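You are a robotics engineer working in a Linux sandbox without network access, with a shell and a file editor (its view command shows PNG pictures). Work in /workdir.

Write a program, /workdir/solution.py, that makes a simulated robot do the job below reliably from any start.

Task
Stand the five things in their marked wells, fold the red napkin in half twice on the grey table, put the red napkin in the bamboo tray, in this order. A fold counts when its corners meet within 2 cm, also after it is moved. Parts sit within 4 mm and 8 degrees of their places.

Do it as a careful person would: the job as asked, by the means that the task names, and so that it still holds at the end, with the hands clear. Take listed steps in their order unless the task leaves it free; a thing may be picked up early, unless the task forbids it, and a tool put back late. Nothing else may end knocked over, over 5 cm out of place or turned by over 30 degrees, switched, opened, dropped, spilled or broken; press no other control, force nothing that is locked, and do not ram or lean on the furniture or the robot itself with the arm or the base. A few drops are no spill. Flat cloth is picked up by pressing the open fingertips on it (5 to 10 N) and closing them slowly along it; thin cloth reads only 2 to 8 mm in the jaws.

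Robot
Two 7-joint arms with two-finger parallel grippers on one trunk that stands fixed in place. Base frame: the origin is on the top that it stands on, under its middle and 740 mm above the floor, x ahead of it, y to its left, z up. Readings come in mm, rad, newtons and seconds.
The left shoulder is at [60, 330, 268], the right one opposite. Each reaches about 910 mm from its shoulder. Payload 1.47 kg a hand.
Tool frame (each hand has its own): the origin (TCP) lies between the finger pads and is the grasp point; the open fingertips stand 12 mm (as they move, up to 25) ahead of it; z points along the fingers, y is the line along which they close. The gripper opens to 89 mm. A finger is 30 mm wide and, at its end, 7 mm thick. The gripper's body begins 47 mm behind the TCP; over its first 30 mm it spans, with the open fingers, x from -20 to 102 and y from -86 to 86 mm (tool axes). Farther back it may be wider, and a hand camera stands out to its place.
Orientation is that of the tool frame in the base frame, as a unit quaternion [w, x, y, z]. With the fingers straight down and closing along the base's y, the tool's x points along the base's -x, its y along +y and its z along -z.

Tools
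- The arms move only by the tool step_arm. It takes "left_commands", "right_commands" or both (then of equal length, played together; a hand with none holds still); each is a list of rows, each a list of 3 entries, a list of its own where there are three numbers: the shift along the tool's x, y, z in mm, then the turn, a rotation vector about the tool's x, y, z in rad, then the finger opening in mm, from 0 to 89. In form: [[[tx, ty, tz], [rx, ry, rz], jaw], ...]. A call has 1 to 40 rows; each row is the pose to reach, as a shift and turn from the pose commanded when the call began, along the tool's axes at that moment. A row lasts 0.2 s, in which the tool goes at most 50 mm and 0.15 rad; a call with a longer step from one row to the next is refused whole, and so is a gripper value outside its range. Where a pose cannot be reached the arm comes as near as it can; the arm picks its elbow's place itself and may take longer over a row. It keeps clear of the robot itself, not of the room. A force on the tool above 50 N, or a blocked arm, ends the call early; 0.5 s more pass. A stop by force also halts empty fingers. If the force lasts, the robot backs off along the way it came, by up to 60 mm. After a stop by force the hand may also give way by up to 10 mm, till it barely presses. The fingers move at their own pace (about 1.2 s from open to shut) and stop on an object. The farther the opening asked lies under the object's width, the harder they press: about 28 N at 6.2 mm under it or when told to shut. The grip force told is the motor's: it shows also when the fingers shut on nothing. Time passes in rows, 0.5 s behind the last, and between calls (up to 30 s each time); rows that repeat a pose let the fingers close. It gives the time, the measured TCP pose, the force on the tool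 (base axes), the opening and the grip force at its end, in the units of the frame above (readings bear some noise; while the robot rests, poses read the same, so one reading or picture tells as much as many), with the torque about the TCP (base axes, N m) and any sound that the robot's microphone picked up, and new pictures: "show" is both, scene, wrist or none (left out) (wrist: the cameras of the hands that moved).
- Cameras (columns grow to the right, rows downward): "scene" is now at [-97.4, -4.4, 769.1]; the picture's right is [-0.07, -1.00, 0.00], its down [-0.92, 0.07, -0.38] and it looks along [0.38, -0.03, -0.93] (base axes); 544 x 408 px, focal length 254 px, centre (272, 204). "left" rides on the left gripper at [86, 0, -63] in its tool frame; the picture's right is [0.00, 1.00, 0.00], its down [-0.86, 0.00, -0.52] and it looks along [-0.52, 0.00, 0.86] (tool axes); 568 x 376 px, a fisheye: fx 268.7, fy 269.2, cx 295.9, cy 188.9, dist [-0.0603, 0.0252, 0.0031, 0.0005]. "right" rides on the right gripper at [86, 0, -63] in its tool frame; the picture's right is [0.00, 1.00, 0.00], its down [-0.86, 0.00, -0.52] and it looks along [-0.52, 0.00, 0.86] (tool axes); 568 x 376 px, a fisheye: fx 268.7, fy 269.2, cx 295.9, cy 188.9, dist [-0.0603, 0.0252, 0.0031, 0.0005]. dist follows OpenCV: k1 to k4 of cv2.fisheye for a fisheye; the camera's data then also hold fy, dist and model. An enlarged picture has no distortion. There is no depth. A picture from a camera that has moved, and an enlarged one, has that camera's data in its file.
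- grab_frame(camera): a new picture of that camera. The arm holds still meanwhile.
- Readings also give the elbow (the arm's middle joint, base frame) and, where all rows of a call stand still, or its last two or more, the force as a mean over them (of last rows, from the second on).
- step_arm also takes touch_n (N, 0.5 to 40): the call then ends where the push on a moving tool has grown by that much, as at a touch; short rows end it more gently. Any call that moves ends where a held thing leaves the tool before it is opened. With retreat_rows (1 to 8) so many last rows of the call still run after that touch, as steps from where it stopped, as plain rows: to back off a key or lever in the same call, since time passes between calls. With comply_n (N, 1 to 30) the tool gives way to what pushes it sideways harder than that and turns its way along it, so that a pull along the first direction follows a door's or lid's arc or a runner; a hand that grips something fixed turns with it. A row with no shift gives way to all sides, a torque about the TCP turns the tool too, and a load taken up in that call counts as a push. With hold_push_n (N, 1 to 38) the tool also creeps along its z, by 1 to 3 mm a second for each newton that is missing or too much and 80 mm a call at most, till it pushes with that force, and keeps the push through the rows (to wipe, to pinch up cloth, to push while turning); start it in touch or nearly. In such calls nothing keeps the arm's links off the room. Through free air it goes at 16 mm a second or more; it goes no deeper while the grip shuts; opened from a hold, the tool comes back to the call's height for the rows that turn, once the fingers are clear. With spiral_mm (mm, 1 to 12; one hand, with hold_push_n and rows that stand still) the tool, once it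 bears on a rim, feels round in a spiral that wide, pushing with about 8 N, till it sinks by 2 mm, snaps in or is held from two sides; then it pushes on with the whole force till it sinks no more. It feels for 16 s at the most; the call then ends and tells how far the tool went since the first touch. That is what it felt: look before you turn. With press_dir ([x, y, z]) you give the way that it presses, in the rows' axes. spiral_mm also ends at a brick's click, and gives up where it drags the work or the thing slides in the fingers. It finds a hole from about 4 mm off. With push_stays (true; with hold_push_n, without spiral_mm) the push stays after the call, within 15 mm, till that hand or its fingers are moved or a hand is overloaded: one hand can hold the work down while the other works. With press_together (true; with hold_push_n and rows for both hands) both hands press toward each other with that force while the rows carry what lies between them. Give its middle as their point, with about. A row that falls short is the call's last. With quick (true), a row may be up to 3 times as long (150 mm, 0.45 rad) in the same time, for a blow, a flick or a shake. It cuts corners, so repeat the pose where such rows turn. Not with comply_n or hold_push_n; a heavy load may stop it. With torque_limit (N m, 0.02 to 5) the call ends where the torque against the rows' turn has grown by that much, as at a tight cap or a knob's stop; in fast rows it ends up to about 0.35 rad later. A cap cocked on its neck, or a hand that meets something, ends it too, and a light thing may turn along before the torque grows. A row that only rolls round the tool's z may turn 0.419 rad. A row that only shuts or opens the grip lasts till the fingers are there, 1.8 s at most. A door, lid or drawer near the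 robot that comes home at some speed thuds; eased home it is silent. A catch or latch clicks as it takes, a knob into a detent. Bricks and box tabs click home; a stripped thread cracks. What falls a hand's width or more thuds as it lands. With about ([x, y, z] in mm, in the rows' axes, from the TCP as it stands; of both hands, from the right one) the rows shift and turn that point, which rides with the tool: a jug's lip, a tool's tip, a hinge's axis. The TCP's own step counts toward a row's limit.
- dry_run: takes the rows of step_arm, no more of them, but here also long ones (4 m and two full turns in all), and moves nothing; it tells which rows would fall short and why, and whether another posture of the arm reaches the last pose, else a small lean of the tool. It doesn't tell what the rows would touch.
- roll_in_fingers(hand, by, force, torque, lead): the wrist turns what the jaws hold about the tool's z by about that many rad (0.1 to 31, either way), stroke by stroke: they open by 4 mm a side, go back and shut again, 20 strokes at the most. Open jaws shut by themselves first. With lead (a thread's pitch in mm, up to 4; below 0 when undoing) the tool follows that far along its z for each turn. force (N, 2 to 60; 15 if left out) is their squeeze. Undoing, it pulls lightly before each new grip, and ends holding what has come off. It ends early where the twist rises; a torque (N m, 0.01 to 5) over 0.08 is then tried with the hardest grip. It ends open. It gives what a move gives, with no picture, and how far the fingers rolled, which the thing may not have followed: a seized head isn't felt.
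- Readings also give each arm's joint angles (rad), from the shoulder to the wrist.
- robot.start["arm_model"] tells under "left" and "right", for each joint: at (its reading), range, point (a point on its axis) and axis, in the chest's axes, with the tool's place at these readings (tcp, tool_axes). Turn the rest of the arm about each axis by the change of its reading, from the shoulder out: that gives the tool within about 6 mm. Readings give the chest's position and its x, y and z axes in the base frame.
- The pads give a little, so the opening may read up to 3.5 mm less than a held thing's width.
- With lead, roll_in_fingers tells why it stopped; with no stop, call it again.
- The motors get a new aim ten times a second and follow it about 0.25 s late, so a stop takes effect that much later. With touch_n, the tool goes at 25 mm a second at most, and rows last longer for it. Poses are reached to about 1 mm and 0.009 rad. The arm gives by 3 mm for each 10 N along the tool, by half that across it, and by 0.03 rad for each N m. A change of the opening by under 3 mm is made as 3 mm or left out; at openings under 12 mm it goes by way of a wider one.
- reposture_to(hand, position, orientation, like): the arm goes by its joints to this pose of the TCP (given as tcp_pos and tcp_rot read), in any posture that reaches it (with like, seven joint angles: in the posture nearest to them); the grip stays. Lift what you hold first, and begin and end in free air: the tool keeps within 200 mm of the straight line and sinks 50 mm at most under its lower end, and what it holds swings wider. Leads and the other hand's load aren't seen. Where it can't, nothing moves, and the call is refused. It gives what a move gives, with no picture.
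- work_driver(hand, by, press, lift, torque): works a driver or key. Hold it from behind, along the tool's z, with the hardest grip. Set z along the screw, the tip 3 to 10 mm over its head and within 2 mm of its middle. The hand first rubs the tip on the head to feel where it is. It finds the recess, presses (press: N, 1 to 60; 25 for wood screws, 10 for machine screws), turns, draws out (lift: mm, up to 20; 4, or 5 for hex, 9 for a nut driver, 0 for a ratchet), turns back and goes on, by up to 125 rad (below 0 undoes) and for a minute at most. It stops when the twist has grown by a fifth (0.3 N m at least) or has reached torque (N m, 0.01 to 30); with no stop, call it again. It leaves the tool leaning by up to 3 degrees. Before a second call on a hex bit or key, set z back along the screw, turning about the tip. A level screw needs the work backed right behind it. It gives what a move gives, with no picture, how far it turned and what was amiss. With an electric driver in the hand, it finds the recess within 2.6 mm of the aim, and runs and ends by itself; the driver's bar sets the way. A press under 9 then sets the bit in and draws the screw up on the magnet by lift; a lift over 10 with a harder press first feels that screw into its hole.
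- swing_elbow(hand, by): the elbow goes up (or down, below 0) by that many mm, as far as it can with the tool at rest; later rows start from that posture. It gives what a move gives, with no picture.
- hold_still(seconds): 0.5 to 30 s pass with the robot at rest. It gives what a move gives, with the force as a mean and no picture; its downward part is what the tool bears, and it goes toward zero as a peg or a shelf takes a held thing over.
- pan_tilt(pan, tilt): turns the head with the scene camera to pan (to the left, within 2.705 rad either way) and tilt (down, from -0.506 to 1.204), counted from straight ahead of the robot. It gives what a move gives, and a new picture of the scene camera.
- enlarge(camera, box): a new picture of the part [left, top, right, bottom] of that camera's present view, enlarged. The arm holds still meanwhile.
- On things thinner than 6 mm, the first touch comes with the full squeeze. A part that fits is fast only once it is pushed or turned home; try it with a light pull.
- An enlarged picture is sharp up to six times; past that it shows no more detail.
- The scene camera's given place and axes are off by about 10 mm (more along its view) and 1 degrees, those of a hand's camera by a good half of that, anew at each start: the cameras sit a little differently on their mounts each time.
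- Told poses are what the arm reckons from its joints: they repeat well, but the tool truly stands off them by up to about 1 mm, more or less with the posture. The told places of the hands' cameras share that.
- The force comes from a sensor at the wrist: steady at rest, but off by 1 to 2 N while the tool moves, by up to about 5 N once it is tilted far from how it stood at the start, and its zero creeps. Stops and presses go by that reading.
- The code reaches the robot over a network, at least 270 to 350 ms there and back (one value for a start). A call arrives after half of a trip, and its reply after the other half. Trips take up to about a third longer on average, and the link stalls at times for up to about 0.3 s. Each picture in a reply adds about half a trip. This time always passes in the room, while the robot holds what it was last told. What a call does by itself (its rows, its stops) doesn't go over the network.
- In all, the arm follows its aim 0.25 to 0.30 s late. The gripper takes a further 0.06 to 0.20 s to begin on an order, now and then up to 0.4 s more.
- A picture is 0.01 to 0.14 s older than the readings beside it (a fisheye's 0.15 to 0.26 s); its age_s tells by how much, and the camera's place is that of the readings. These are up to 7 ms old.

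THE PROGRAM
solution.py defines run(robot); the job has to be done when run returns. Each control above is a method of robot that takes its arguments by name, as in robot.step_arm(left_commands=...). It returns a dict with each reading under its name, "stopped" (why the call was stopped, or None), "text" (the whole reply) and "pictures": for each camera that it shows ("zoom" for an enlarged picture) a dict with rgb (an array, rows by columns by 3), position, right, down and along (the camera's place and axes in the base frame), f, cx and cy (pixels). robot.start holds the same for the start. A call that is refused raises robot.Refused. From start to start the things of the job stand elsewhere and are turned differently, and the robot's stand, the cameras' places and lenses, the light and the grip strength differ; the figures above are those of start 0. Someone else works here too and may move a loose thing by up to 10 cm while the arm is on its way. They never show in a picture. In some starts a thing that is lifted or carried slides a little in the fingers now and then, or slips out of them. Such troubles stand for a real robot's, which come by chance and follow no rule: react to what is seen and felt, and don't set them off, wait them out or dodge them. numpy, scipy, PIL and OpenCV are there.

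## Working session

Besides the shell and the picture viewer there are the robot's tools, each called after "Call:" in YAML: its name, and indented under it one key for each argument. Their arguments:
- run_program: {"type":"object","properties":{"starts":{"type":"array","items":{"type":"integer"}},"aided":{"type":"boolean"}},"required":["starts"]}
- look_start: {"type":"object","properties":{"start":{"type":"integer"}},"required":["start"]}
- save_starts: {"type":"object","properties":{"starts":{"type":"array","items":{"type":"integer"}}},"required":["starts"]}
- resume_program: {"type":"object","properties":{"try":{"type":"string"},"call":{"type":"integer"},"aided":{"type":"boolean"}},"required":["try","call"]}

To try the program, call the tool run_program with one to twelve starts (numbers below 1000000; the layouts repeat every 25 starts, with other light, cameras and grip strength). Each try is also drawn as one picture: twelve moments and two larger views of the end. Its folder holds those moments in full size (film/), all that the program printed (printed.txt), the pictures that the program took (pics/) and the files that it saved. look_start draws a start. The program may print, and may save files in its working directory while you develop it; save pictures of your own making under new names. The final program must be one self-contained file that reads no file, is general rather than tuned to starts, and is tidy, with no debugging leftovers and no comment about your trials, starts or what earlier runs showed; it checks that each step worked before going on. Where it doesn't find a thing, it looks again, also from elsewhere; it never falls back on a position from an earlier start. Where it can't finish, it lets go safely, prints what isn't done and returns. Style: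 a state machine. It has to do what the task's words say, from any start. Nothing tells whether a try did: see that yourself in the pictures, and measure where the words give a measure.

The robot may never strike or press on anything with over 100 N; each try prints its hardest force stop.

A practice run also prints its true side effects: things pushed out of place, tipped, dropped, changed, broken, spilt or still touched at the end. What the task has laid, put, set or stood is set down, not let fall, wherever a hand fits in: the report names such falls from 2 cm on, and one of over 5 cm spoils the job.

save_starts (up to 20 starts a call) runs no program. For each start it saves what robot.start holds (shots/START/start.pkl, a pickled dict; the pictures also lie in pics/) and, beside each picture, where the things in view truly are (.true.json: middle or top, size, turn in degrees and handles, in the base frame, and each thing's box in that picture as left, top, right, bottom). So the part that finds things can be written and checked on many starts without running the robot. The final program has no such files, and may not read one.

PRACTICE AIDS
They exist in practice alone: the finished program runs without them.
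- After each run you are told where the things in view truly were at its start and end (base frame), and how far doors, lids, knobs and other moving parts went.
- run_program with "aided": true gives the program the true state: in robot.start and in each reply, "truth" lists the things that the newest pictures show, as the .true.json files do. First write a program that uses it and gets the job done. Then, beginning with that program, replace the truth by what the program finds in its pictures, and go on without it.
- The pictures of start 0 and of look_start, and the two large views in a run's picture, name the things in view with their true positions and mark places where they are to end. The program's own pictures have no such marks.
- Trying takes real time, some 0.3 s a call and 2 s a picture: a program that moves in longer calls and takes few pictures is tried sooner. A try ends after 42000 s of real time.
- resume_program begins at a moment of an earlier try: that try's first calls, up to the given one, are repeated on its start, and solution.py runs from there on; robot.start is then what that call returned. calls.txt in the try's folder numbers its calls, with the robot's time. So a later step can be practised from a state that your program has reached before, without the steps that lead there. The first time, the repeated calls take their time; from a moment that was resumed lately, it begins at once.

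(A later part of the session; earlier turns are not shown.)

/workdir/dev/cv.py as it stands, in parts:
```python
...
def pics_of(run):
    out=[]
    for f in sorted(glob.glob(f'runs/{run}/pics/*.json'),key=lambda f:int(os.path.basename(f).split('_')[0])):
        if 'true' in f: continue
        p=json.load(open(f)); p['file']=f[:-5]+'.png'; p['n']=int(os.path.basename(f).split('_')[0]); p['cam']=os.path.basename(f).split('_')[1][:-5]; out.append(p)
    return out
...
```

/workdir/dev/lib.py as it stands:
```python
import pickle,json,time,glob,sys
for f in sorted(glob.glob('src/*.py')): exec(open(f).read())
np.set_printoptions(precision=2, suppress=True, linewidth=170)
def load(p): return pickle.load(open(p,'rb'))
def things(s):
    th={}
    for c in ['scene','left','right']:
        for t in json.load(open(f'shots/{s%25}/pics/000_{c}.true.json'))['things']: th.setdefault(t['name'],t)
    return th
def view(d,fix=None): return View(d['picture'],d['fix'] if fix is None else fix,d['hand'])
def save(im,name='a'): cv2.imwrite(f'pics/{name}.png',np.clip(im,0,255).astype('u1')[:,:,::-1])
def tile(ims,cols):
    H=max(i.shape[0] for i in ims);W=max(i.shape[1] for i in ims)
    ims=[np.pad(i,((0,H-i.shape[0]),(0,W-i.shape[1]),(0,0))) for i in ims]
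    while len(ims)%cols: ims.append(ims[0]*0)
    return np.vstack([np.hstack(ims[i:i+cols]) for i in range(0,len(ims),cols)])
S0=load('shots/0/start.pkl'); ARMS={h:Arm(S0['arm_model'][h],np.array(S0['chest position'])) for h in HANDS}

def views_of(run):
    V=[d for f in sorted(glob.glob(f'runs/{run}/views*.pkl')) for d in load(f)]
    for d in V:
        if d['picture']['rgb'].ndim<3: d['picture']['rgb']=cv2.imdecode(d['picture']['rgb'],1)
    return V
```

```bash
cd /workdir; cat src/e_hands.py
```

```text
# ---------------------------------------------------------------- handling cloth

PINCH_OPENING = 44.0
PINCH_FORCE = 6.0
CORNER_INSET = 34.0     # of a pinch, along the edge that it closes along
NEAREST = 138.0         # that the two hands come to each other
STRIP_X = 318.0         # the middle of the strip along y on which the napkin is laid
ASIDE = pose_of((400, -480), 300, PI)  # where the right hand waits
SETTLED = "held thing"  # is in the reason for a stop also when cloth only settles in the fingers
SHOULDERS = {"left": np.array([60, 330, 268]), "right": np.array([60, -330, 268])}

# A stage is a dict with a pose for each hand that takes part in a move.


def goals_of(*stages):
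    return {hand: [stage[hand] for stage in stages] for hand in stages[0]}


def middle_of(stage):
    return np.mean([pose[:2] for pose in stage.values()], axis=0)


def span_of(stage):
    """From the right hand to the left one; zero if only one takes part."""
    poses = list(stage.values())
    return poses[0][:2] - poses[-1][:2]


def lifted(stage, by):
    return {hand: raised(pose, by) for hand, pose in stage.items()}


def widened(stage, apart):
    """The stage with the hands that far apart."""
    middle, scale = middle_of(stage), apart / max(length(span_of(stage)), 1.0)
    return {hand: shifted(pose, (pose[:2] - middle) * (scale - 1)) for hand, pose in stage.items()}


def stage_of(rig, hands):
    return {hand: rig.pose(hand) for hand in hands}


def tip_pose(xy, z, heading, swing=(0.0, 0.0), opening=0.0):
    """The pose that has the fingertips' middle at a place. swing is the way they lean, and how far."""
    pose = pose_of(xy, z, heading, *turned(swing, -heading))
    pose[:3] -= finger_length(opening) * axes_of(pose)[:, 2]
    return pose


def eased_pose(hand, xy, z, heading, swing=(0.0, 0.0), reach=615):
    """The same for shut fingers; near to a shoulder, or far from its own, the hand leans to ease the reach."""
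    wrist = np.r_[xy - 270 * np.sin(swing), z + 270 * np.cos(length(swing))]
    own, other = wrist - SHOULDERS[hand], (wrist - SHOULDERS[hand] * (1, -1, 1))[:2]
    excess = max(0.0, length(own) - reach) + min(0.0, length(own[:2]) - min(222 + z / 2, 310))
    ease = excess * unit(angle_of(own)) + min(0.0, length(other) - 165) * unit(angle_of(other))
    return tip_pose(xy, z, heading, swing + ease / 250)


def level_pose(hand, xy, z, heading):
    """The same, but the hand only pitches, so that both fingertips can bear on the table."""
    swings = np.outer(sorted(np.linspace(-0.52, 0.52, 53), key=abs), unit(heading))
    swing = swings[np.minimum(length(xy - 270 * np.sin(swings) - SHOULDERS[hand][:2]), 232).argmax()]
    return tip_pose(xy, z + 15 * length(swing), heading, swing)


def over_cloth(xy, heading):
    return tip_pose(xy, 10.0, heading)


def below(stage):
    """The hands upright over the cloth, with their fingertips where the stage has them."""
    return {hand: over_cloth((pose[:3] + FINGERTIP * axes_of(pose)[:, 2])[:2], pose[3])
            for hand, pose in stage.items()}


def aloft(stage, z, swing=(0.0, 0.0)):
    """The stage at that height. A hand that reaches far across leans, so that its wrist stays on its own side."""
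    def leaning(hand, y):
        side = np.sign(SHOULDERS[hand][1])
        return np.array(swing) - (0, side * np.clip((-side * y - 120) / 330, 0, 0.35))

    return {hand: eased_pose(hand, pose[:2], z, pose[3], leaning(hand, pose[1])) for hand, pose in stage.items()}


def bearing(stage, z=10.0):
    return {hand: level_pose(hand, pose[:2], z, pose[3]) for hand, pose in stage.items()}


def holds_cloth(rig, hand):
    return rig.jaw[hand] == 0 and 0.5 < rig.gap(hand) < 16


def carry_cloth(rig, stages, stride):
    """Takes held cloth through the stages; one on the way that an arm cannot quite reach is passed by."""
    for _ in range(len(stages) + 1):
        stopped = rig.play(rig.lines(goals_of(*stages), stride))
        if stopped and SETTLED not in stopped or not all(holds_cloth(rig, hand) for hand in stages[0]):
            raise Trouble(stopped or "a hand does not hold the napkin")
        misses = [max(length(rig.measured(hand)[0] - pose[:3]) for hand, pose in stage.items()) for stage in stages]
        if misses[-1] < (3 if stopped else 20):
            return
        stages = stages[np.argmin(misses) + 1:] or stages[-1:]
    raise Trouble("a hand fell short with the napkin")


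def lift_off(rig, hands, aside=(0, 0)):
    poses = {hand: shifted(rig.pose(hand), aside) for hand in hands}
    stages = [lifted(poses, 12), aloft(below(poses), 75), aloft(below(poses), 150)]
    try:
        rig.move(goals_of(*stages), 35)
    except Trouble:
        rig.move(goals_of(lifted(stage_of(rig, hands), 40), stages[-1]), 35)


def take_up_position(rig, stages, opening):
    """Brings the hands to the first stage. Returns whether the robot can go on through the others."""
    try:
        rig.park_left()
        rig.travel("right", stages[0].get("right", ASIDE), opening)
        if "left" in stages[0]:
            rig.travel("left", stages[0]["left"], opening)
    except Trouble:
        return False
    return rig.reaches(goals_of(*stages))


# ---- pinching it up from the table

@dataclass
class Course:
    """How hanging cloth is laid out: the hands go from start along way, sinking, and it trails them."""
    start: np.ndarray
    way: float
    profile: tuple      # how far along, and how high, the fingertips are at each stage
    heading: float      # of the hands, or the opposite of it
    lean: float = 0.0   # of the fingers toward the trailing cloth, at the end
    drift: float = 0.0  # of the start along x, for each mm that the hands are apart


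def along_the_table(end, way, drop, drag, heading, **others):
    """For cloth that hangs drop below the fingertips. Its lower edge is dragged, so as not to curl under."""
    profile = ((0, drop + 25), (10, drop + 12), (drag - 5, drop - 9), (drag + 30, drop - 29),
               (drag + drop - 20, 34), (drag + drop, 15))
    return Course(end - (drag + drop) * unit(way), way, profile, heading, **others)


def over_the_edge(front, y):
    """Toward the robot from beyond the table, whose edge strokes out what is turned under."""
    profile = ((0, SIDE), (0, 140), (55, 125), (150, 60), (SIDE + 12, 28), (SIDE + 37, 15))
    return Course(np.array([front + 45, y]), PI, profile, 0.0)


@dataclass
class Handling:
    """A plan for pinching the cloth, lifting it and laying it out anew."""
    pinches: dict
    course: Course
    apart: float = 0.0  # the hands, when they have pinched
    widest: float = 0.0  # and at the most, when they have pulled the cloth taut

    @property
    def strokes(self):
        """Whether the cloth is drawn over the table's edge."""
        return self.course.way == PI

    def swung(self, share, apart):
        """The hands on their way from the pinches (share 0) round to the course's start (share 1)."""
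        course, stage, turn = self.course, widened(self.pinches, apart), 0.0
        middle, start = middle_of(stage), course.start + (course.drift * apart, 0)
        if len(stage) == 2:
            turn = (course.way + PI / 4) % PI - PI / 4 - wrap(angle_of(span_of(stage)) - PI / 2)
        return {hand: over_cloth(middle + share * (start - middle) + turned(pose[:2] - middle, share * turn),
                                 pose[3] + share * (turn + wrap(2 * (course.heading - pose[3] - turn)) / 2))
                for hand, pose in stage.items()}

    def lifting(self):
        return [aloft(self.swung(share, self.apart - 4), 20 + rise * (self.course.profile[0][1] - 20))
                for share, rise in ((0, 0.2), (0, 0.5), (0.08, 0.8), (0.3, 1), (0.65, 1), (1, 1))]

    def laying(self, apart):
        course, hanging = self.course, self.swung(1, apart)
        way, run = unit(course.way), course.profile[-1][0]
        return [aloft({hand: shifted(pose, ahead * way) for hand, pose in hanging.items()},
                      z, -course.lean * ahead / run * way) for ahead, z in course.profile]

    def stages(self):
        laying = self.laying(self.widest)
        return [aloft(self.pinches, 150), bearing(self.pinches), bearing(widened(self.pinches, self.apart)),
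                *self.lifting(), *laying, bearing(below(laying[-1]))]

    def turned_hands(self):
        """The same plan for each way round that the hands can be."""
        for turns in product((0, PI), repeat=len(self.pinches)):
            yield replace(self, pinches={hand: pose + [0, 0, 0, turn, 0, 0]
                                         for (hand, pose), turn in zip(self.pinches.items(), turns)})


def roomiest(rig, plans, obstacles):
    """Those ways to carry out the plans that the arms can follow, the roomiest first."""
    plans = [way for plan in plans for way in plan.turned_hands()]
    rooms = [rig.room_along(goals_of(*plan.stages()), obstacles) for plan in plans]
    return [plans[i] for i in np.argsort(rooms)[::-1] if rooms[i] > 9]


def edge_pinch(place, along, side):
    """A pinch that closes along an edge, which has the cloth to its left (side 1) or right (-1)."""
    inward = along + side * PI / 2
    return over_cloth(place + 14 * unit(inward), inward)


def corner_pinch(tip, side):
    """A pinch at a tip, on the edge that leaves it (side 1) or comes to it (-1)."""
    return edge_pinch(tip.place + CORNER_INSET * unit(tip.edges[side]), tip.edges[side], side)


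def spreadings(one, other, widest, front, limit):
    """Plans for laying the cloth out, same face up and short of y = limit, by two pinches in their
    order on the outline: over the table's edge, and either way along the table."""
    drop, apart = SIDE - 30, max(length(one[:2] - other[:2]) - PINCH_OPENING, NEAREST)
    courses = [over_the_edge(front, limit - SIDE / 2),
               *[along_the_table(np.array([front - 74, y]), way, drop, 45, PI / 2, drift=-0.5)
                 for y, way in ((limit - drop - 43, -PI / 2), (limit - 25, PI / 2))]]
    return [Handling(dict(zip(HANDS, order)), course, apart, max(widest, apart))
            for order, course in zip(((one, other), (one, other), (other, one)), courses)]


def side_spreadings(first, second, front, limit):
    """By the two corners of a side that lies smooth."""
    one, other = corner_pinch(first, 1), corner_pinch(second, -1)
    return spreadings(one, other, length(one[:2] - other[:2]) - PINCH_OPENING + 25, front, limit)


def rough_spreadings(outline, first, second, inset, front, limit):
    """By the edge between two tips. Only the surer corner is pinched itself, for a tip that is a fold
    would keep its crease; the other hand stays inset from its tip."""
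    edge, steps = stretch(outline, first, second), int(inset / OUTLINE_STEP)
    pinches, run = [], len(edge) * OUTLINE_STEP - PINCH_OPENING
    for tip, other, side in ((first, second, 1), (second, first, -1)):
        if tip.trust > other.trust:
            pinches.append(corner_pinch(tip, side))
            run -= CORNER_INSET
        else:
            place, way, _ = fit_line(edge[::side][steps - 10:steps + 11])
            pinches.append(edge_pinch(place, angle_of(way), side))
            run -= inset
    roomy = length(pinches[0][:2] - pinches[1][:2]) > NEAREST and run > NEAREST
    return spreadings(*pinches, min(run + 50, SIDE - 80), front, limit) if roomy else []


def draggings(pinch, limit):
    """By one hand; a corner comes to lie at the trailing end."""
    course = along_the_table(np.array([STRIP_X, limit - 25]), PI / 2, SIDE + 40, 45, PI / 2)
    return [Handling({hand: pinch}, course) for hand in HANDS]


def halvings(ends, limit):
    """Plans for lifting the cloth by the line between two places on its edges, so that it hangs
    doubled and taut, and for laying it down short of y = limit."""
    along = angle_of(ends[1] - ends[0])
    poses = [over_cloth(end + side * 16 * unit(along), along) for end, side in zip(ends, (1, -1))]
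    apart, drop, drag = length(poses[0][:2] - poses[1][:2]), (SIDE - PINCH_OPENING) / 2, 75
    course = along_the_table(np.array([STRIP_X, limit + 6 - drag - drop]), -PI / 2, drop, drag, 0.0, lean=0.5)
    return [Handling(dict(zip(HANDS, order)), course, apart, apart + 2) for order in (poses, poses[::-1])]


def work_on_cloth(rig, start, end, openings, force):
    """Goes from one stage to the other, and from one opening to the other, with the fingertips pressed down.

    Returns why it stopped, or None.
    """
    farthest = max(length((end[hand] - start[hand])[:4] * (1, 1, 0, 60)) for hand in start)
    shares = np.r_[np.zeros(8), np.linspace(0, 1, int(max(np.ptp(openings) / 4, farthest / 6)) + 2)[1:], 1]
    jaws = openings[0] + shares * (openings[1] - openings[0])
    stages = [{hand: raised(pose + share * (end[hand] - pose), finger_length(jaw) - finger_length(jaws[0]))
               for hand, pose in start.items()} for share, jaw in zip(shares, jaws)]
    return rig.play(goals_of(*stages), dict.fromkeys(start, jaws), hold_push_n=force)


def take_hold(rig, plan):
    """Shuts the fingertips along the cloth, which raises a ridge; a hand that gets none tries again."""
    pinches, drawn = bearing(plan.pinches), bearing(widened(plan.pinches, plan.apart))
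    for opening in PINCH_OPENING + np.array([0, 6, 14]):
        rig.move(goals_of(lifted(pinches, 25), pinches), 35, opening)
        if work_on_cloth(rig, pinches, drawn, (opening, 0), PINCH_FORCE):
            rig.set_jaws(pinches, 0)
        rig.play(goals_of(lifted(stage_of(rig, pinches), 14)))
        pinches = {hand: pose for hand, pose in pinches.items() if not 1.35 < rig.gap(hand) < 16}
        if not pinches:
            return
        rig.set_jaws(pinches, opening)
    raise Trouble("the napkin does not come up in the fingers")


def smooth_out(rig, hands):
    """Undoes the pinches. The hands come down inward, so that the loose ends trail outward; then the
    fingers open pressed on the cloth, and the outer ones draw the ridges out."""
    stage, opening = below(stage_of(rig, hands)), PINCH_OPENING + 12
    apart = length(span_of(stage))
    start = bearing(widened(stage, apart - 14), 4)
    rig.play(rig.lines(goals_of(bearing(stage, 14), start), 6))
    work_on_cloth(rig, start, bearing(widened(stage, apart + opening + 3), 4), (0, opening), 4)


def ironings(corner, middle):
    """For each way round, stages for the shut right fingers: just clear of the flat cloth, they brush
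    a curled corner outward and end over it."""
    outward = angle_of(corner - middle)
    for side in (1, -1):
        poses = [eased_pose("right", corner - inset * unit(outward), z, outward + side * PI / 2)
                 for inset, z in ((60, 150), (60, 25), (52, 4.5), (13, 4.5))]
        yield [{"right": raised(pose, np.abs(pose[4:]) @ (15, 7))} for pose in poses]


# ---- taking it by its faces where it juts over the table's front edge

OVERHANG = 25.0
EDGE_OPENING = 84.0
SCOOP_LEAN = 0.68
SCOOP_HEIGHT = 11.0
OUTWARD = {"left": PI / 2, "right": -PI / 2}    # headings that keep the cameras apart


def side_places(side, inward=0.0):
    """For each hand, a place by one end of a side of the folded cloth, which runs from right to left."""
    along = angle_of(side[1] - side[0])
    return {hand: side.mean(0) + out * unit(along) + inward * unit(along + PI / 2)
            for hand, out in zip(HANDS, (66.5, -66.5))}


def leaning_stage(places, z, lean, opening=0.0):
    """The hands side by side, leaning toward -x, each with its lower fingertip at its place
    and its upper one clear of the table."""
    stage = {}
    for hand, place in places.items():
        inward = np.array([-np.sign(lean), 0.0, 0.0]) * opening / 2
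        pose = eased_pose(hand, place + inward[:2], z, OUTWARD[hand], np.array([-lean, 0.0]), 640)
        _, across, ahead = axes_of(pose).T
        upward = across * np.sign(across[2]) * opening / 2
        pose[:3] += (FINGERTIP - finger_length(opening)) * ahead + upward - inward
        stage[hand] = raised(pose, max(0.0, SCOOP_HEIGHT - z - 2 * upward[2]))
    return stage


def moved(places, x, y=0.0):
    return {hand: place + (x, y) for hand, place in places.items()}


def between(places, others, share):
    return {hand: place + share * (others[hand] - place) for hand, place in places.items()}


def pressing_stage(side, inward):
    """The hands over the cloth, that far inward of the two ends of a side, where they can slide it."""
    turn = angle_of(side[1] - side[0]) - PI / 2
    return {hand: raised(over_cloth(place, OUTWARD[hand] + turn), 6)
            for hand, place in side_places(side, inward).items()}


def scooping(places):
    """Stages that bring a finger of each hand down past the jutting cloth, in under it, and up to the
    places; the last three brush the cloth outward and upward, so that it comes to lie along the pads."""
    sweep = ((-3, -41), (6, -20), (8, 6), (0, SCOOP_HEIGHT))
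    return ([leaning_stage(moved(places, 40), z, 0.35, EDGE_OPENING) for z in (130, -17)]
            + [leaning_stage(moved(places, out), z, SCOOP_LEAN, EDGE_OPENING) for out, z in sweep])


def scoop_up(rig, places):
    """Lifts the jutting cloth on one finger of each hand, and shuts the other on it."""
    stages, jaws = scooping(places), np.r_[np.linspace(EDGE_OPENING, 0, 13)[1:], 0, 0]
    rig.move(goals_of(*stages[1:3]), 22)
    rig.move(goals_of(*stages[3:]), 8)
    stages = [leaning_stage(places, SCOOP_HEIGHT, SCOOP_LEAN, jaw) for jaw in jaws]
    if rig.play(goals_of(*stages), dict.fromkeys(places, jaws)):
        rig.move(goals_of(stages[-1]), 5)


def turning_over(start, end):
    """Stages that carry the held end in an arc over the rest of the cloth; the third is the highest."""
    return [leaning_stage(between(start, end, share), z, lean) for share, z, lean in (
        (0.07, 48, 0.4), (0.22, 95, 0.3), (0.45, 120, 0.15), (0.7, 104, 0), (0.9, 58, -0.15), (1, 16, -0.2))]


def stowing(start, end):
    """Stages that lift the folded cloth clear, take it over the tray and draw it out on its floor."""
    hang = SIDE / 2 - OVERHANG
    over = moved(end, -hang - 20)
    return [leaning_stage(places, z, 0.4) for places, z in (
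        (moved(start, -12), 50), (moved(start, -45), 125), (moved(start, -85), hang + 50),
        (between(moved(start, -85), over, 0.5), hang + 55), (over, hang + 45), (moved(over, 3), hang + 12),
        (moved(over, 50), hang - 22), (moved(end, -30), 50), (end, TRAY_FLOOR + 15))]


def let_go(rig, places, z, lean):
    """Draws the lower finger out from under the cloth's end, which settles, and lifts the hands."""
    shares, back = np.linspace(0, 1, 7)[1:], 30 * np.sign(lean)
    stages = [leaning_stage(moved(places, share * back), z, lean, 28 * share) for share in shares]
    rig.play(goals_of(*stages), dict.fromkeys(places, 28 * shares))
    rig.move(goals_of(leaning_stage(moved(places, 1.15 * back), z + 20, lean, 28),
                      leaning_stage(moved(places, back), 75, lean, 28),
                      leaning_stage(moved(places, 40 if lean < 0 else 0), HOVER, 0.2, 28)), 25)
```

```bash
cd /workdir; ls runs | tail -30; cat dev/t92.py; cat dev/cv.py
```

```text
065_start77
065_start78
065_start79
065_start80
065_start81
065_start82
066_start83
066_start84
066_start85
066_start86
066_start87
066_start88
066_start89
066_start90
066_start91
066_start92
066_start93
066_start94
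067_start100
067_start101
067_start102
067_start103
067_start104
067_start105
067_start106
067_start95
067_start96
067_start97
067_start98
067_start99
exec(open('dev/cv.py').read().split("if __name__")[0])
R=[]
for r in sorted(glob.glob('runs/06[456]*')):
    run=os.path.basename(r)
    if not os.path.exists(r+'/views.pkl'): continue
    V=[d for f in sorted(glob.glob(f'runs/{run}/views*.pkl')) for d in load(f)]
    V=[d for d in V if 'hand' in d]
    for i,d in enumerate(V):
        if d['tag']=='survey_napkin' and V[i-1]['tag']=='fold_once':
            d['picture']['rgb']=cv2.imdecode(d['picture']['rgb'],1); t=[t for t in d['truth'] if t['name']=='red napkin'][0]
            nxt=next((e['tag'] for e in V[i:] if e['tag']!='survey_napkin'),None)
            R.append(dict(run=run,v=(d['picture'],d['fix'],d['hand']),c=np.array(t['own_corners']),nxt=nxt))
for r in sorted(glob.glob('runs/067*')):
    run=os.path.basename(r); Ps=[p for p in pics_of(run) if is_look(p,1)]; last=0
    for p in Ps:
        v=cview(p); o=napkin_outline(v,2.0); a=0 if o is None else area_of(o)/SIDE**2
        if last>0.95 and 0.4<a<0.62: R.append(dict(run=run,v=(v.picture,np.zeros(6),v.hand),c=None,nxt=p['n']))
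        last=a
pickle.dump(R,open('pics/once.pkl','wb'))
"""cv.py RUN first [cols]: clean-run napkin views as plans"""
exec(open('dev/lib.py').read())
import os
def pics_of(run):
    out=[]
    for f in sorted(glob.glob(f'runs/{run}/pics/*.json'),key=lambda f:int(os.path.basename(f).split('_')[0])):
        if 'true' in f: continue
        p=json.load(open(f)); p['file']=f[:-5]+'.png'; p['n']=int(os.path.basename(f).split('_')[0]); p['cam']=os.path.basename(f).split('_')[1][:-5]; out.append(p)
    return out
def cview(p,fix=np.zeros(6)):
    q=dict(p,rgb=cv2.imread(p['file'])[:,:,::-1]); hand=None
    if p['cam'] in HANDS:
        ax=(np.linalg.inv(CAMERA_AXES)@np.array([p['right'],p['down'],p['along']])).T; hand=(np.array(p['position'])-ax@CAMERA_PLACE,ax,89.)
    return View(q,fix,hand)
def is_look(p,i): return p['cam']=='right' and length(np.array(p['position'])-(LOOKOUTS[i][:3]+axes_of(LOOKOUTS[i])@CAMERA_PLACE))<5
if __name__=='__main__' and sys.argv[0].endswith('cv.py'):
    ims=[]; P=Plan((80,-360),(580,180),2.0)
    for p in pics_of(sys.argv[1]):
        if p['n']>=int(sys.argv[2]) and is_look(p,1):
            v=cview(p); im=np.clip(P.draw(v,v.rgb,1.0)[::-1,::-1]*1.2,0,255).astype('u1').copy(); o=napkin_outline(v)
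            cv2.putText(im,f"{p['n']} {area_of(o)/SIDE**2 if o is not None else 0:.2f}",(3,14),0,0.5,(0,0,255),1); ims.append(im)
    save(tile(ims,int(sys.argv[3]) if len(sys.argv)>3 else 5))
```

```bash
cd /workdir; cat dev/t76.py; ls runs/067_start98; cat runs/067_start98/printed.txt; ls runs/067_start98/film; cat dev/t93.py; cat dev/lib.py
```

```text
import glob,re,sys,numpy as np
L2=lambda v:np.linalg.norm(v,axis=-1)
T=lambda l:np.array(eval(l[l.index('[['):l.index(']]')+2]),float)
for f in sorted(sum([glob.glob(f'runs/{r}*/log.txt') for r in sys.argv[1:]],[])):
    L=open(f).read().split('\n'); out=''; st=''
    for i,l in enumerate(L):
        if l.startswith('STATE') and 'survey' not in l: st=l.split()[1]
        if l.startswith('   square'): sq=T(l)
        if l.startswith('   pinch half'):
            d=[sq[2]-sq[0],sq[3]-sq[1]]; P=eval(l[14:]); u=np.array(P['left'][0])-P['right'][0]; u/=L2(u); n=np.array([u[1],-u[0]])
            a=max(d,key=lambda v:abs(v@(n-u))); b=min(d,key=lambda v:abs(v@(n-u)))
            out=f'pred {(L2(a)-L2(b))/2**.5:5.1f}'; first=True
        if l.startswith('   TRUE') and out:
            c=T(l)
            if st=='fold_once' and first:
                first=False; h=c[np.argsort(c[:,0])]; out+=f' | tail {(h[1]-h[0]).astype(int)} head {(h[3]-h[2]).astype(int)}'
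            elif st in('fold_again','turn_round','stow','check_tray'): out+=f' {st[:4]} {L2(c[:,None]-c).max():.0f}'
        if l.startswith('   SNAP') and ('scooped' in l or 'down' in l) and st=='fold_again': out+=' g'+l.split('[')[-1].split(',')[0]
    if out: print(f[5:17].replace('_start',' ').strip('/l'),out)
calls.txt
film
film.png
pics
printed.txt
solution.py
The job is done.
00_0s.png
01_40s.png
02_69s.png
03_108s.png
04_165s.png
05_209s.png
06_298s.png
07_377s.png
08_519s.png
09_712s.png
10_791s.png
11_884s.png
exec(open('dev/lib.py').read())
R=load('pics/once.pkl'); ims=[]
for r in R:
    v=View(*r['v']); o=napkin_outline(v,2.0); cs,stray=square_of(o); ok=folded_corners(o,1,500.5) is not None
    e=''
    if r['c'] is not None:
        h=r['c'][np.argsort(r['c'][:,0])]; e=f'tail {(h[1]-h[0]).astype(int)} head {(h[3]-h[2]).astype(int)}'
    fr=evenly(cs,2.0); d1=distances(o,fr); d2=distances(fr,o); w=o[d1.argmax()] if d1.max()>d2.max() else fr[d2.argmax()]
    print(r['run'],r['nxt'],'ok' if ok else 'REJ',round(stray,1),length(cs-np.roll(cs,1,0)).round(),'at',w.round(),e)
    if stray>8.5 or not ok:
        P=Plan((120,-170),(520,110),1.3); im=np.clip(P.draw(v,v.rgb,2.0)[::-1,::-1]*1.2,0,255).astype('u1').copy()
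        for k in [] if r['c'] is None else r['c']:
            p=P.pixel_of(k[:2]); cv2.circle(im,(int(im.shape[1]-1-p[0]),int(im.shape[0]-1-p[1])),2,(0,255,255),-1)
        cv2.putText(im,f"{r['run'][:3]} {r['run'][9:]} {stray:.1f} {'ok' if ok else 'REJ'}",(3,14),0,0.5,(0,0,255),1); ims.append(im)
save(tile(ims,7))
import pickle,json,time,glob,sys
for f in sorted(glob.glob('src/*.py')): exec(open(f).read())
np.set_printoptions(precision=2, suppress=True, linewidth=170)
def load(p): return pickle.load(open(p,'rb'))
def things(s):
    th={}
    for c in ['scene','left','right']:
        for t in json.load(open(f'shots/{s%25}/pics/000_{c}.true.json'))['things']: th.setdefault(t['name'],t)
    return th
def view(d,fix=None): return View(d['picture'],d['fix'] if fix is None else fix,d['hand'])
def save(im,name='a'): cv2.imwrite(f'pics/{name}.png',np.clip(im,0,255).astype('u1')[:,:,::-1])
def tile(ims,cols):
    H=max(i.shape[0] for i in ims);W=max(i.shape[1] for i in ims)
    ims=[np.pad(i,((0,H-i.shape[0]),(0,W-i.shape[1]),(0,0))) for i in ims]
    while len(ims)%cols: ims.append(ims[0]*0)
    return np.vstack([np.hstack(ims[i:i+cols]) for i in range(0,len(ims),cols)])
S0=load('shots/0/start.pkl'); ARMS={h:Arm(S0['arm_model'][h],np.array(S0['chest position'])) for h in HANDS}

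def views_of(run):
    V=[d for f in sorted(glob.glob(f'runs/{run}/views*.pkl')) for d in load(f)]
    for d in V:
        if d['picture']['rgb'].ndim<3: d['picture']['rgb']=cv2.imdecode(d['picture']['rgb'],1)
    return V
```

```bash
cd /workdir; python3 dev/t76.py 063 064 065 066; python3 dev/cv.py 067_start98 0 5
```

```text
064 59 pred   4.0 | tail [25  2  0] head [5 1 2]
064 60 pred   6.7 | tail [12  5  2] head [6 3 0] g3.2 g2.3 fold 14 turn 15
064 61 pred   6.0 | tail [ 11 -14  -1] head [ 2  0 -6]
064 62 pred  -2.0 | tail [ 1  0 -4] head [1 1 0] g2.4 g2.7 fold 11 turn 11 chec 11
064 63 pred  -3.1 | tail [ 1  1 -7] head [ 7  1 -7] g2.4 g2.7 fold 18 turn 17 stow 18 stow 19 stow 22 chec 24
064 64 pred   0.4 | tail [10  5 10] head [17 23  1] g3.2 g2.9 fold 32 turn 32 chec 33
064 65 pred   5.5 | tail [13 10 -2] head [  8  -3 -15]
064 67 pred   5.2 | tail [ 6 -1  5] head [10  2  0] g1.9 g1.9 fold 15 turn 14 chec 13
064 68 pred  10.5 | tail [7 5 1] head [3 5 1] g2.4 g1.9 fold 10 turn 9 chec 9
064 69 pred  -0.8 | tail [5 1 0] head [29  6  6] g3.2 g2.7 fold 29 turn 28 chec 26
064 70 pred   5.5 | tail [5 6 1] head [10  0  1] g1.9 g1.9 fold 14 turn 16 chec 15
065 71 pred  -3.5 | tail [ 21 -18   0] head [2 4 1] g2.0 g2.0 fold 319
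065 72 pred  -3.5 | tail [5 0 0] head [2 5 2] g1.9 g2.4 fold 11 turn 10 chec 10
065 73 pred   4.0 | tail [2 1 1] head [ 3 -3  3] g2.7 g2.4 fold 12 turn 14 chec 16
065 74 pred -12.0 | tail [ 3  1 -3] head [12 -1 -8] g2.4 g2.9 fold 13 turn 13 chec 15
065 76 pred  -7.0 | tail [ 6 -4 -1] head [12 -1  0] g2.8 g2.8 fold 27 turn 28 chec 13
065 77 pred   2.5 | tail [5 6 0] head [11  0  0] g2.0 g2.0 fold 16 turn 17 stow 23 stow 21 stow 33 chec 80 chec 80 chec 80
065 78 pred  -4.5 | tail [ 3 -1 -3] head [ 4 -2  0] g2.5 g2.5 fold 14 turn 13 stow 15 stow 22
065 79 pred   3.0 | tail [ 1 -1  1] head [10  2  0] g3.2 g1.9 fold 12 turn 12 chec 12
065 80 pred  -1.2 | tail [2 2 0] head [4 4 3] g1.9 g2.5 fold 17 turn 16 chec 16
065 81 pred   2.0 | tail [8 8 0] head [11  1  0] g1.9 g1.9 fold 18 turn 22 chec 25
065 82 pred   5.0 | tail [8 5 3] head [0 0 1] g2.0 g2.0 fold 322 g2.0 g2.0 fold 6 turn 5 stow 16 stow 17 chec 104 chec 104 chec 104
066 83 pred  10.1 | tail [10  0 10] head [4 6 1] g2.4 g2.9 fold 12 turn 12 chec 12
066 84 pred  -0.0 | tail [5 9 0] head [1 4 0] g2.2 g3.3 fold 13 turn 11 chec 12
066 85 pred   1.5 | tail [1 1 2] head [4 2 1] g2.0 g2.3 fold 8 turn 12 chec 12
066 87 pred  -4.5 | tail [0 3 0] head [ 2 -3  0] g2.5 g2.8 fold 11 turn 11 chec 14
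066 88 pred   0.5 | tail [ 1 -1  1] head [9 1 0] g3.1 g2.4 fold 18 turn 18 chec 19
066 90 pred  -8.5 | tail [ 8 -2 -1] head [11 -1  0] g11.2 g11.2 fold 311 g1.8 g1.8 fold 25 turn 25 chec 26
066 91 pred  -1.0 | tail [ 2 -3 -1] head [ 2 -3 -1] g2.4 g2.8 fold 11 turn 11 chec 11
066 92 pred  -4.0 | tail [ 2 -3 -1] head [ 3  2 -6] g2.5 g2.5 fold 25 turn 26 chec 17
066 93 pred   3.0 | tail [ 0 -1  0] head [8 5 0] g2.8 g2.4 fold 12 turn 19 chec 13
```

View /workdir/pics/a.png

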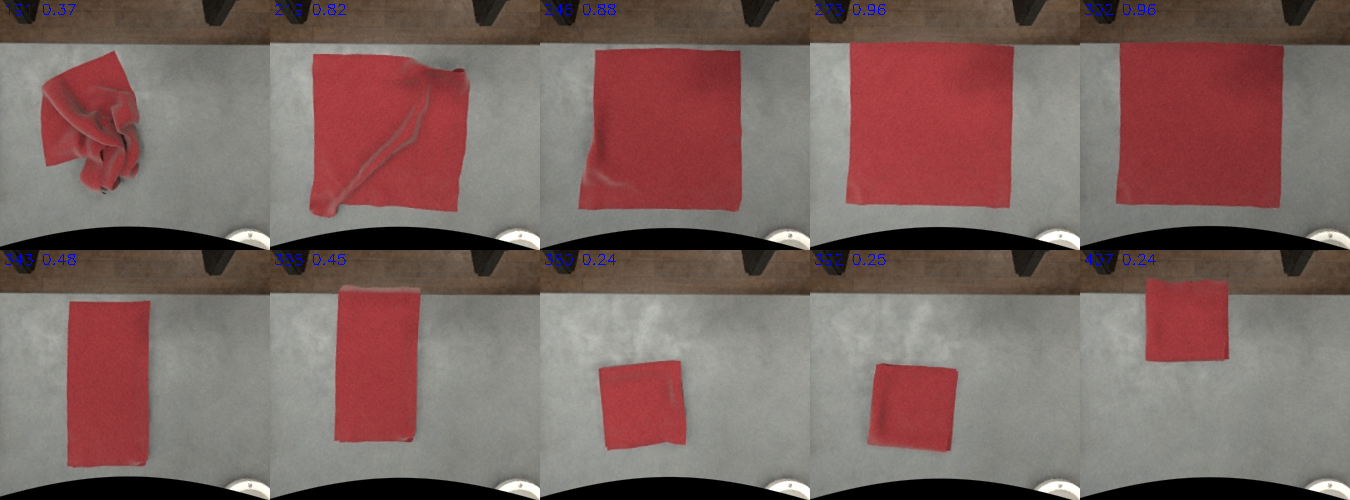

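```bash
cd /workdir; cat > dev/t94.py <<'E'
exec(open('dev/cv.py').read().split("if __name__")[0])
run=sys.argv[1]; n0=int(sys.argv[2]); ims=[]
for p in pics_of(run):
    if p['n']>=n0 and p['cam']=='right':
        im=cv2.imread(p['file'])[:,:,::-1].copy(); cv2.putText(im,str(p['n']),(3,20),0,0.7,(0,255,255),2); ims.append(im)
print(len(ims)); save(tile(ims,4))
E
python3 dev/t94.py 067_start98 343; tail -100 runs/067_start98/calls.txt | cut -c1-150
```

```text
13
278 588.5 s reposture_to
279 588.8 s dry_run
280 593.8 s reposture_to
281 600.1 s reposture_to
282 603.8 s step_arm
283 604.1 s dry_run
284 605.5 s hold_still
285 605.8 s grab_frame
286 608.0 s step_arm
287 630.3 s step_arm
288 631.4 s step_arm
289 637.0 s step_arm
290 641.4 s step_arm
291 643.1 s step_arm
292 645.6 s step_arm
293 650.5 s reposture_to
294 655.0 s reposture_to
295 657.1 s step_arm
296 658.4 s hold_still
297 658.8 s grab_frame
298 665.4 s reposture_to
299 667.3 s step_arm
300 672.6 s step_arm
301 673.0 s dry_run
302 674.3 s hold_still
303 674.6 s grab_frame
304 676.6 s step_arm
305 681.1 s step_arm
306 683.3 s step_arm
307 689.2 s reposture_to
308 695.6 s reposture_to
309 697.5 s step_arm
310 698.9 s hold_still
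311 699.2 s grab_frame
312 705.7 s reposture_to
313 707.0 s step_arm
314 712.3 s step_arm
315 712.6 s dry_run
316 714.0 s hold_still
317 714.3 s grab_frame
318 717.5 s step_arm
319 720.2 s step_arm
320 724.0 s step_arm
321 726.8 s step_arm
322 728.1 s hold_still
323 728.4 s grab_frame
324 731.9 s step_arm
325 734.0 s step_arm
326 736.7 s step_arm
327 742.6 s reposture_to
328 749.2 s reposture_to
329 751.3 s step_arm
330 752.7 s hold_still
331 753.0 s grab_frame
332 755.5 s step_arm
333 755.8 s dry_run
334 757.2 s hold_still
335 757.5 s grab_frame
336 759.5 s step_arm
337 767.4 s step_arm
338 770.9 s step_arm
339 773.1 s step_arm
340 779.4 s reposture_to
341 780.6 s step_arm
342 782.0 s hold_still
343 782.4 s grab_frame
344 789.3 s reposture_to
345 791.2 s step_arm
346 797.2 s reposture_to
347 797.5 s dry_run
348 798.8 s hold_still
349 799.2 s grab_frame
350 801.1 s step_arm
351 810.1 s step_arm
352 812.2 s step_arm
353 818.0 s reposture_to
354 824.4 s reposture_to
355 826.2 s step_arm
356 827.6 s hold_still
357 828.0 s grab_frame
358 830.1 s step_arm
359 831.4 s hold_still
360 831.8 s grab_frame
361 837.8 s reposture_to
362 839.0 s step_arm
363 844.2 s step_arm
364 844.5 s dry_run
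365 845.9 s hold_still
366 846.2 s grab_frame
367 849.5 s step_arm
368 852.2 s step_arm
369 855.9 s step_arm
370 863.5 s step_arm
371 865.6 s step_arm
372 868.2 s step_arm
373 873.2 s reposture_to
374 879.6 s reposture_to
375 881.8 s step_arm
376 883.2 s hold_still
377 883.6 s grab_frame
```

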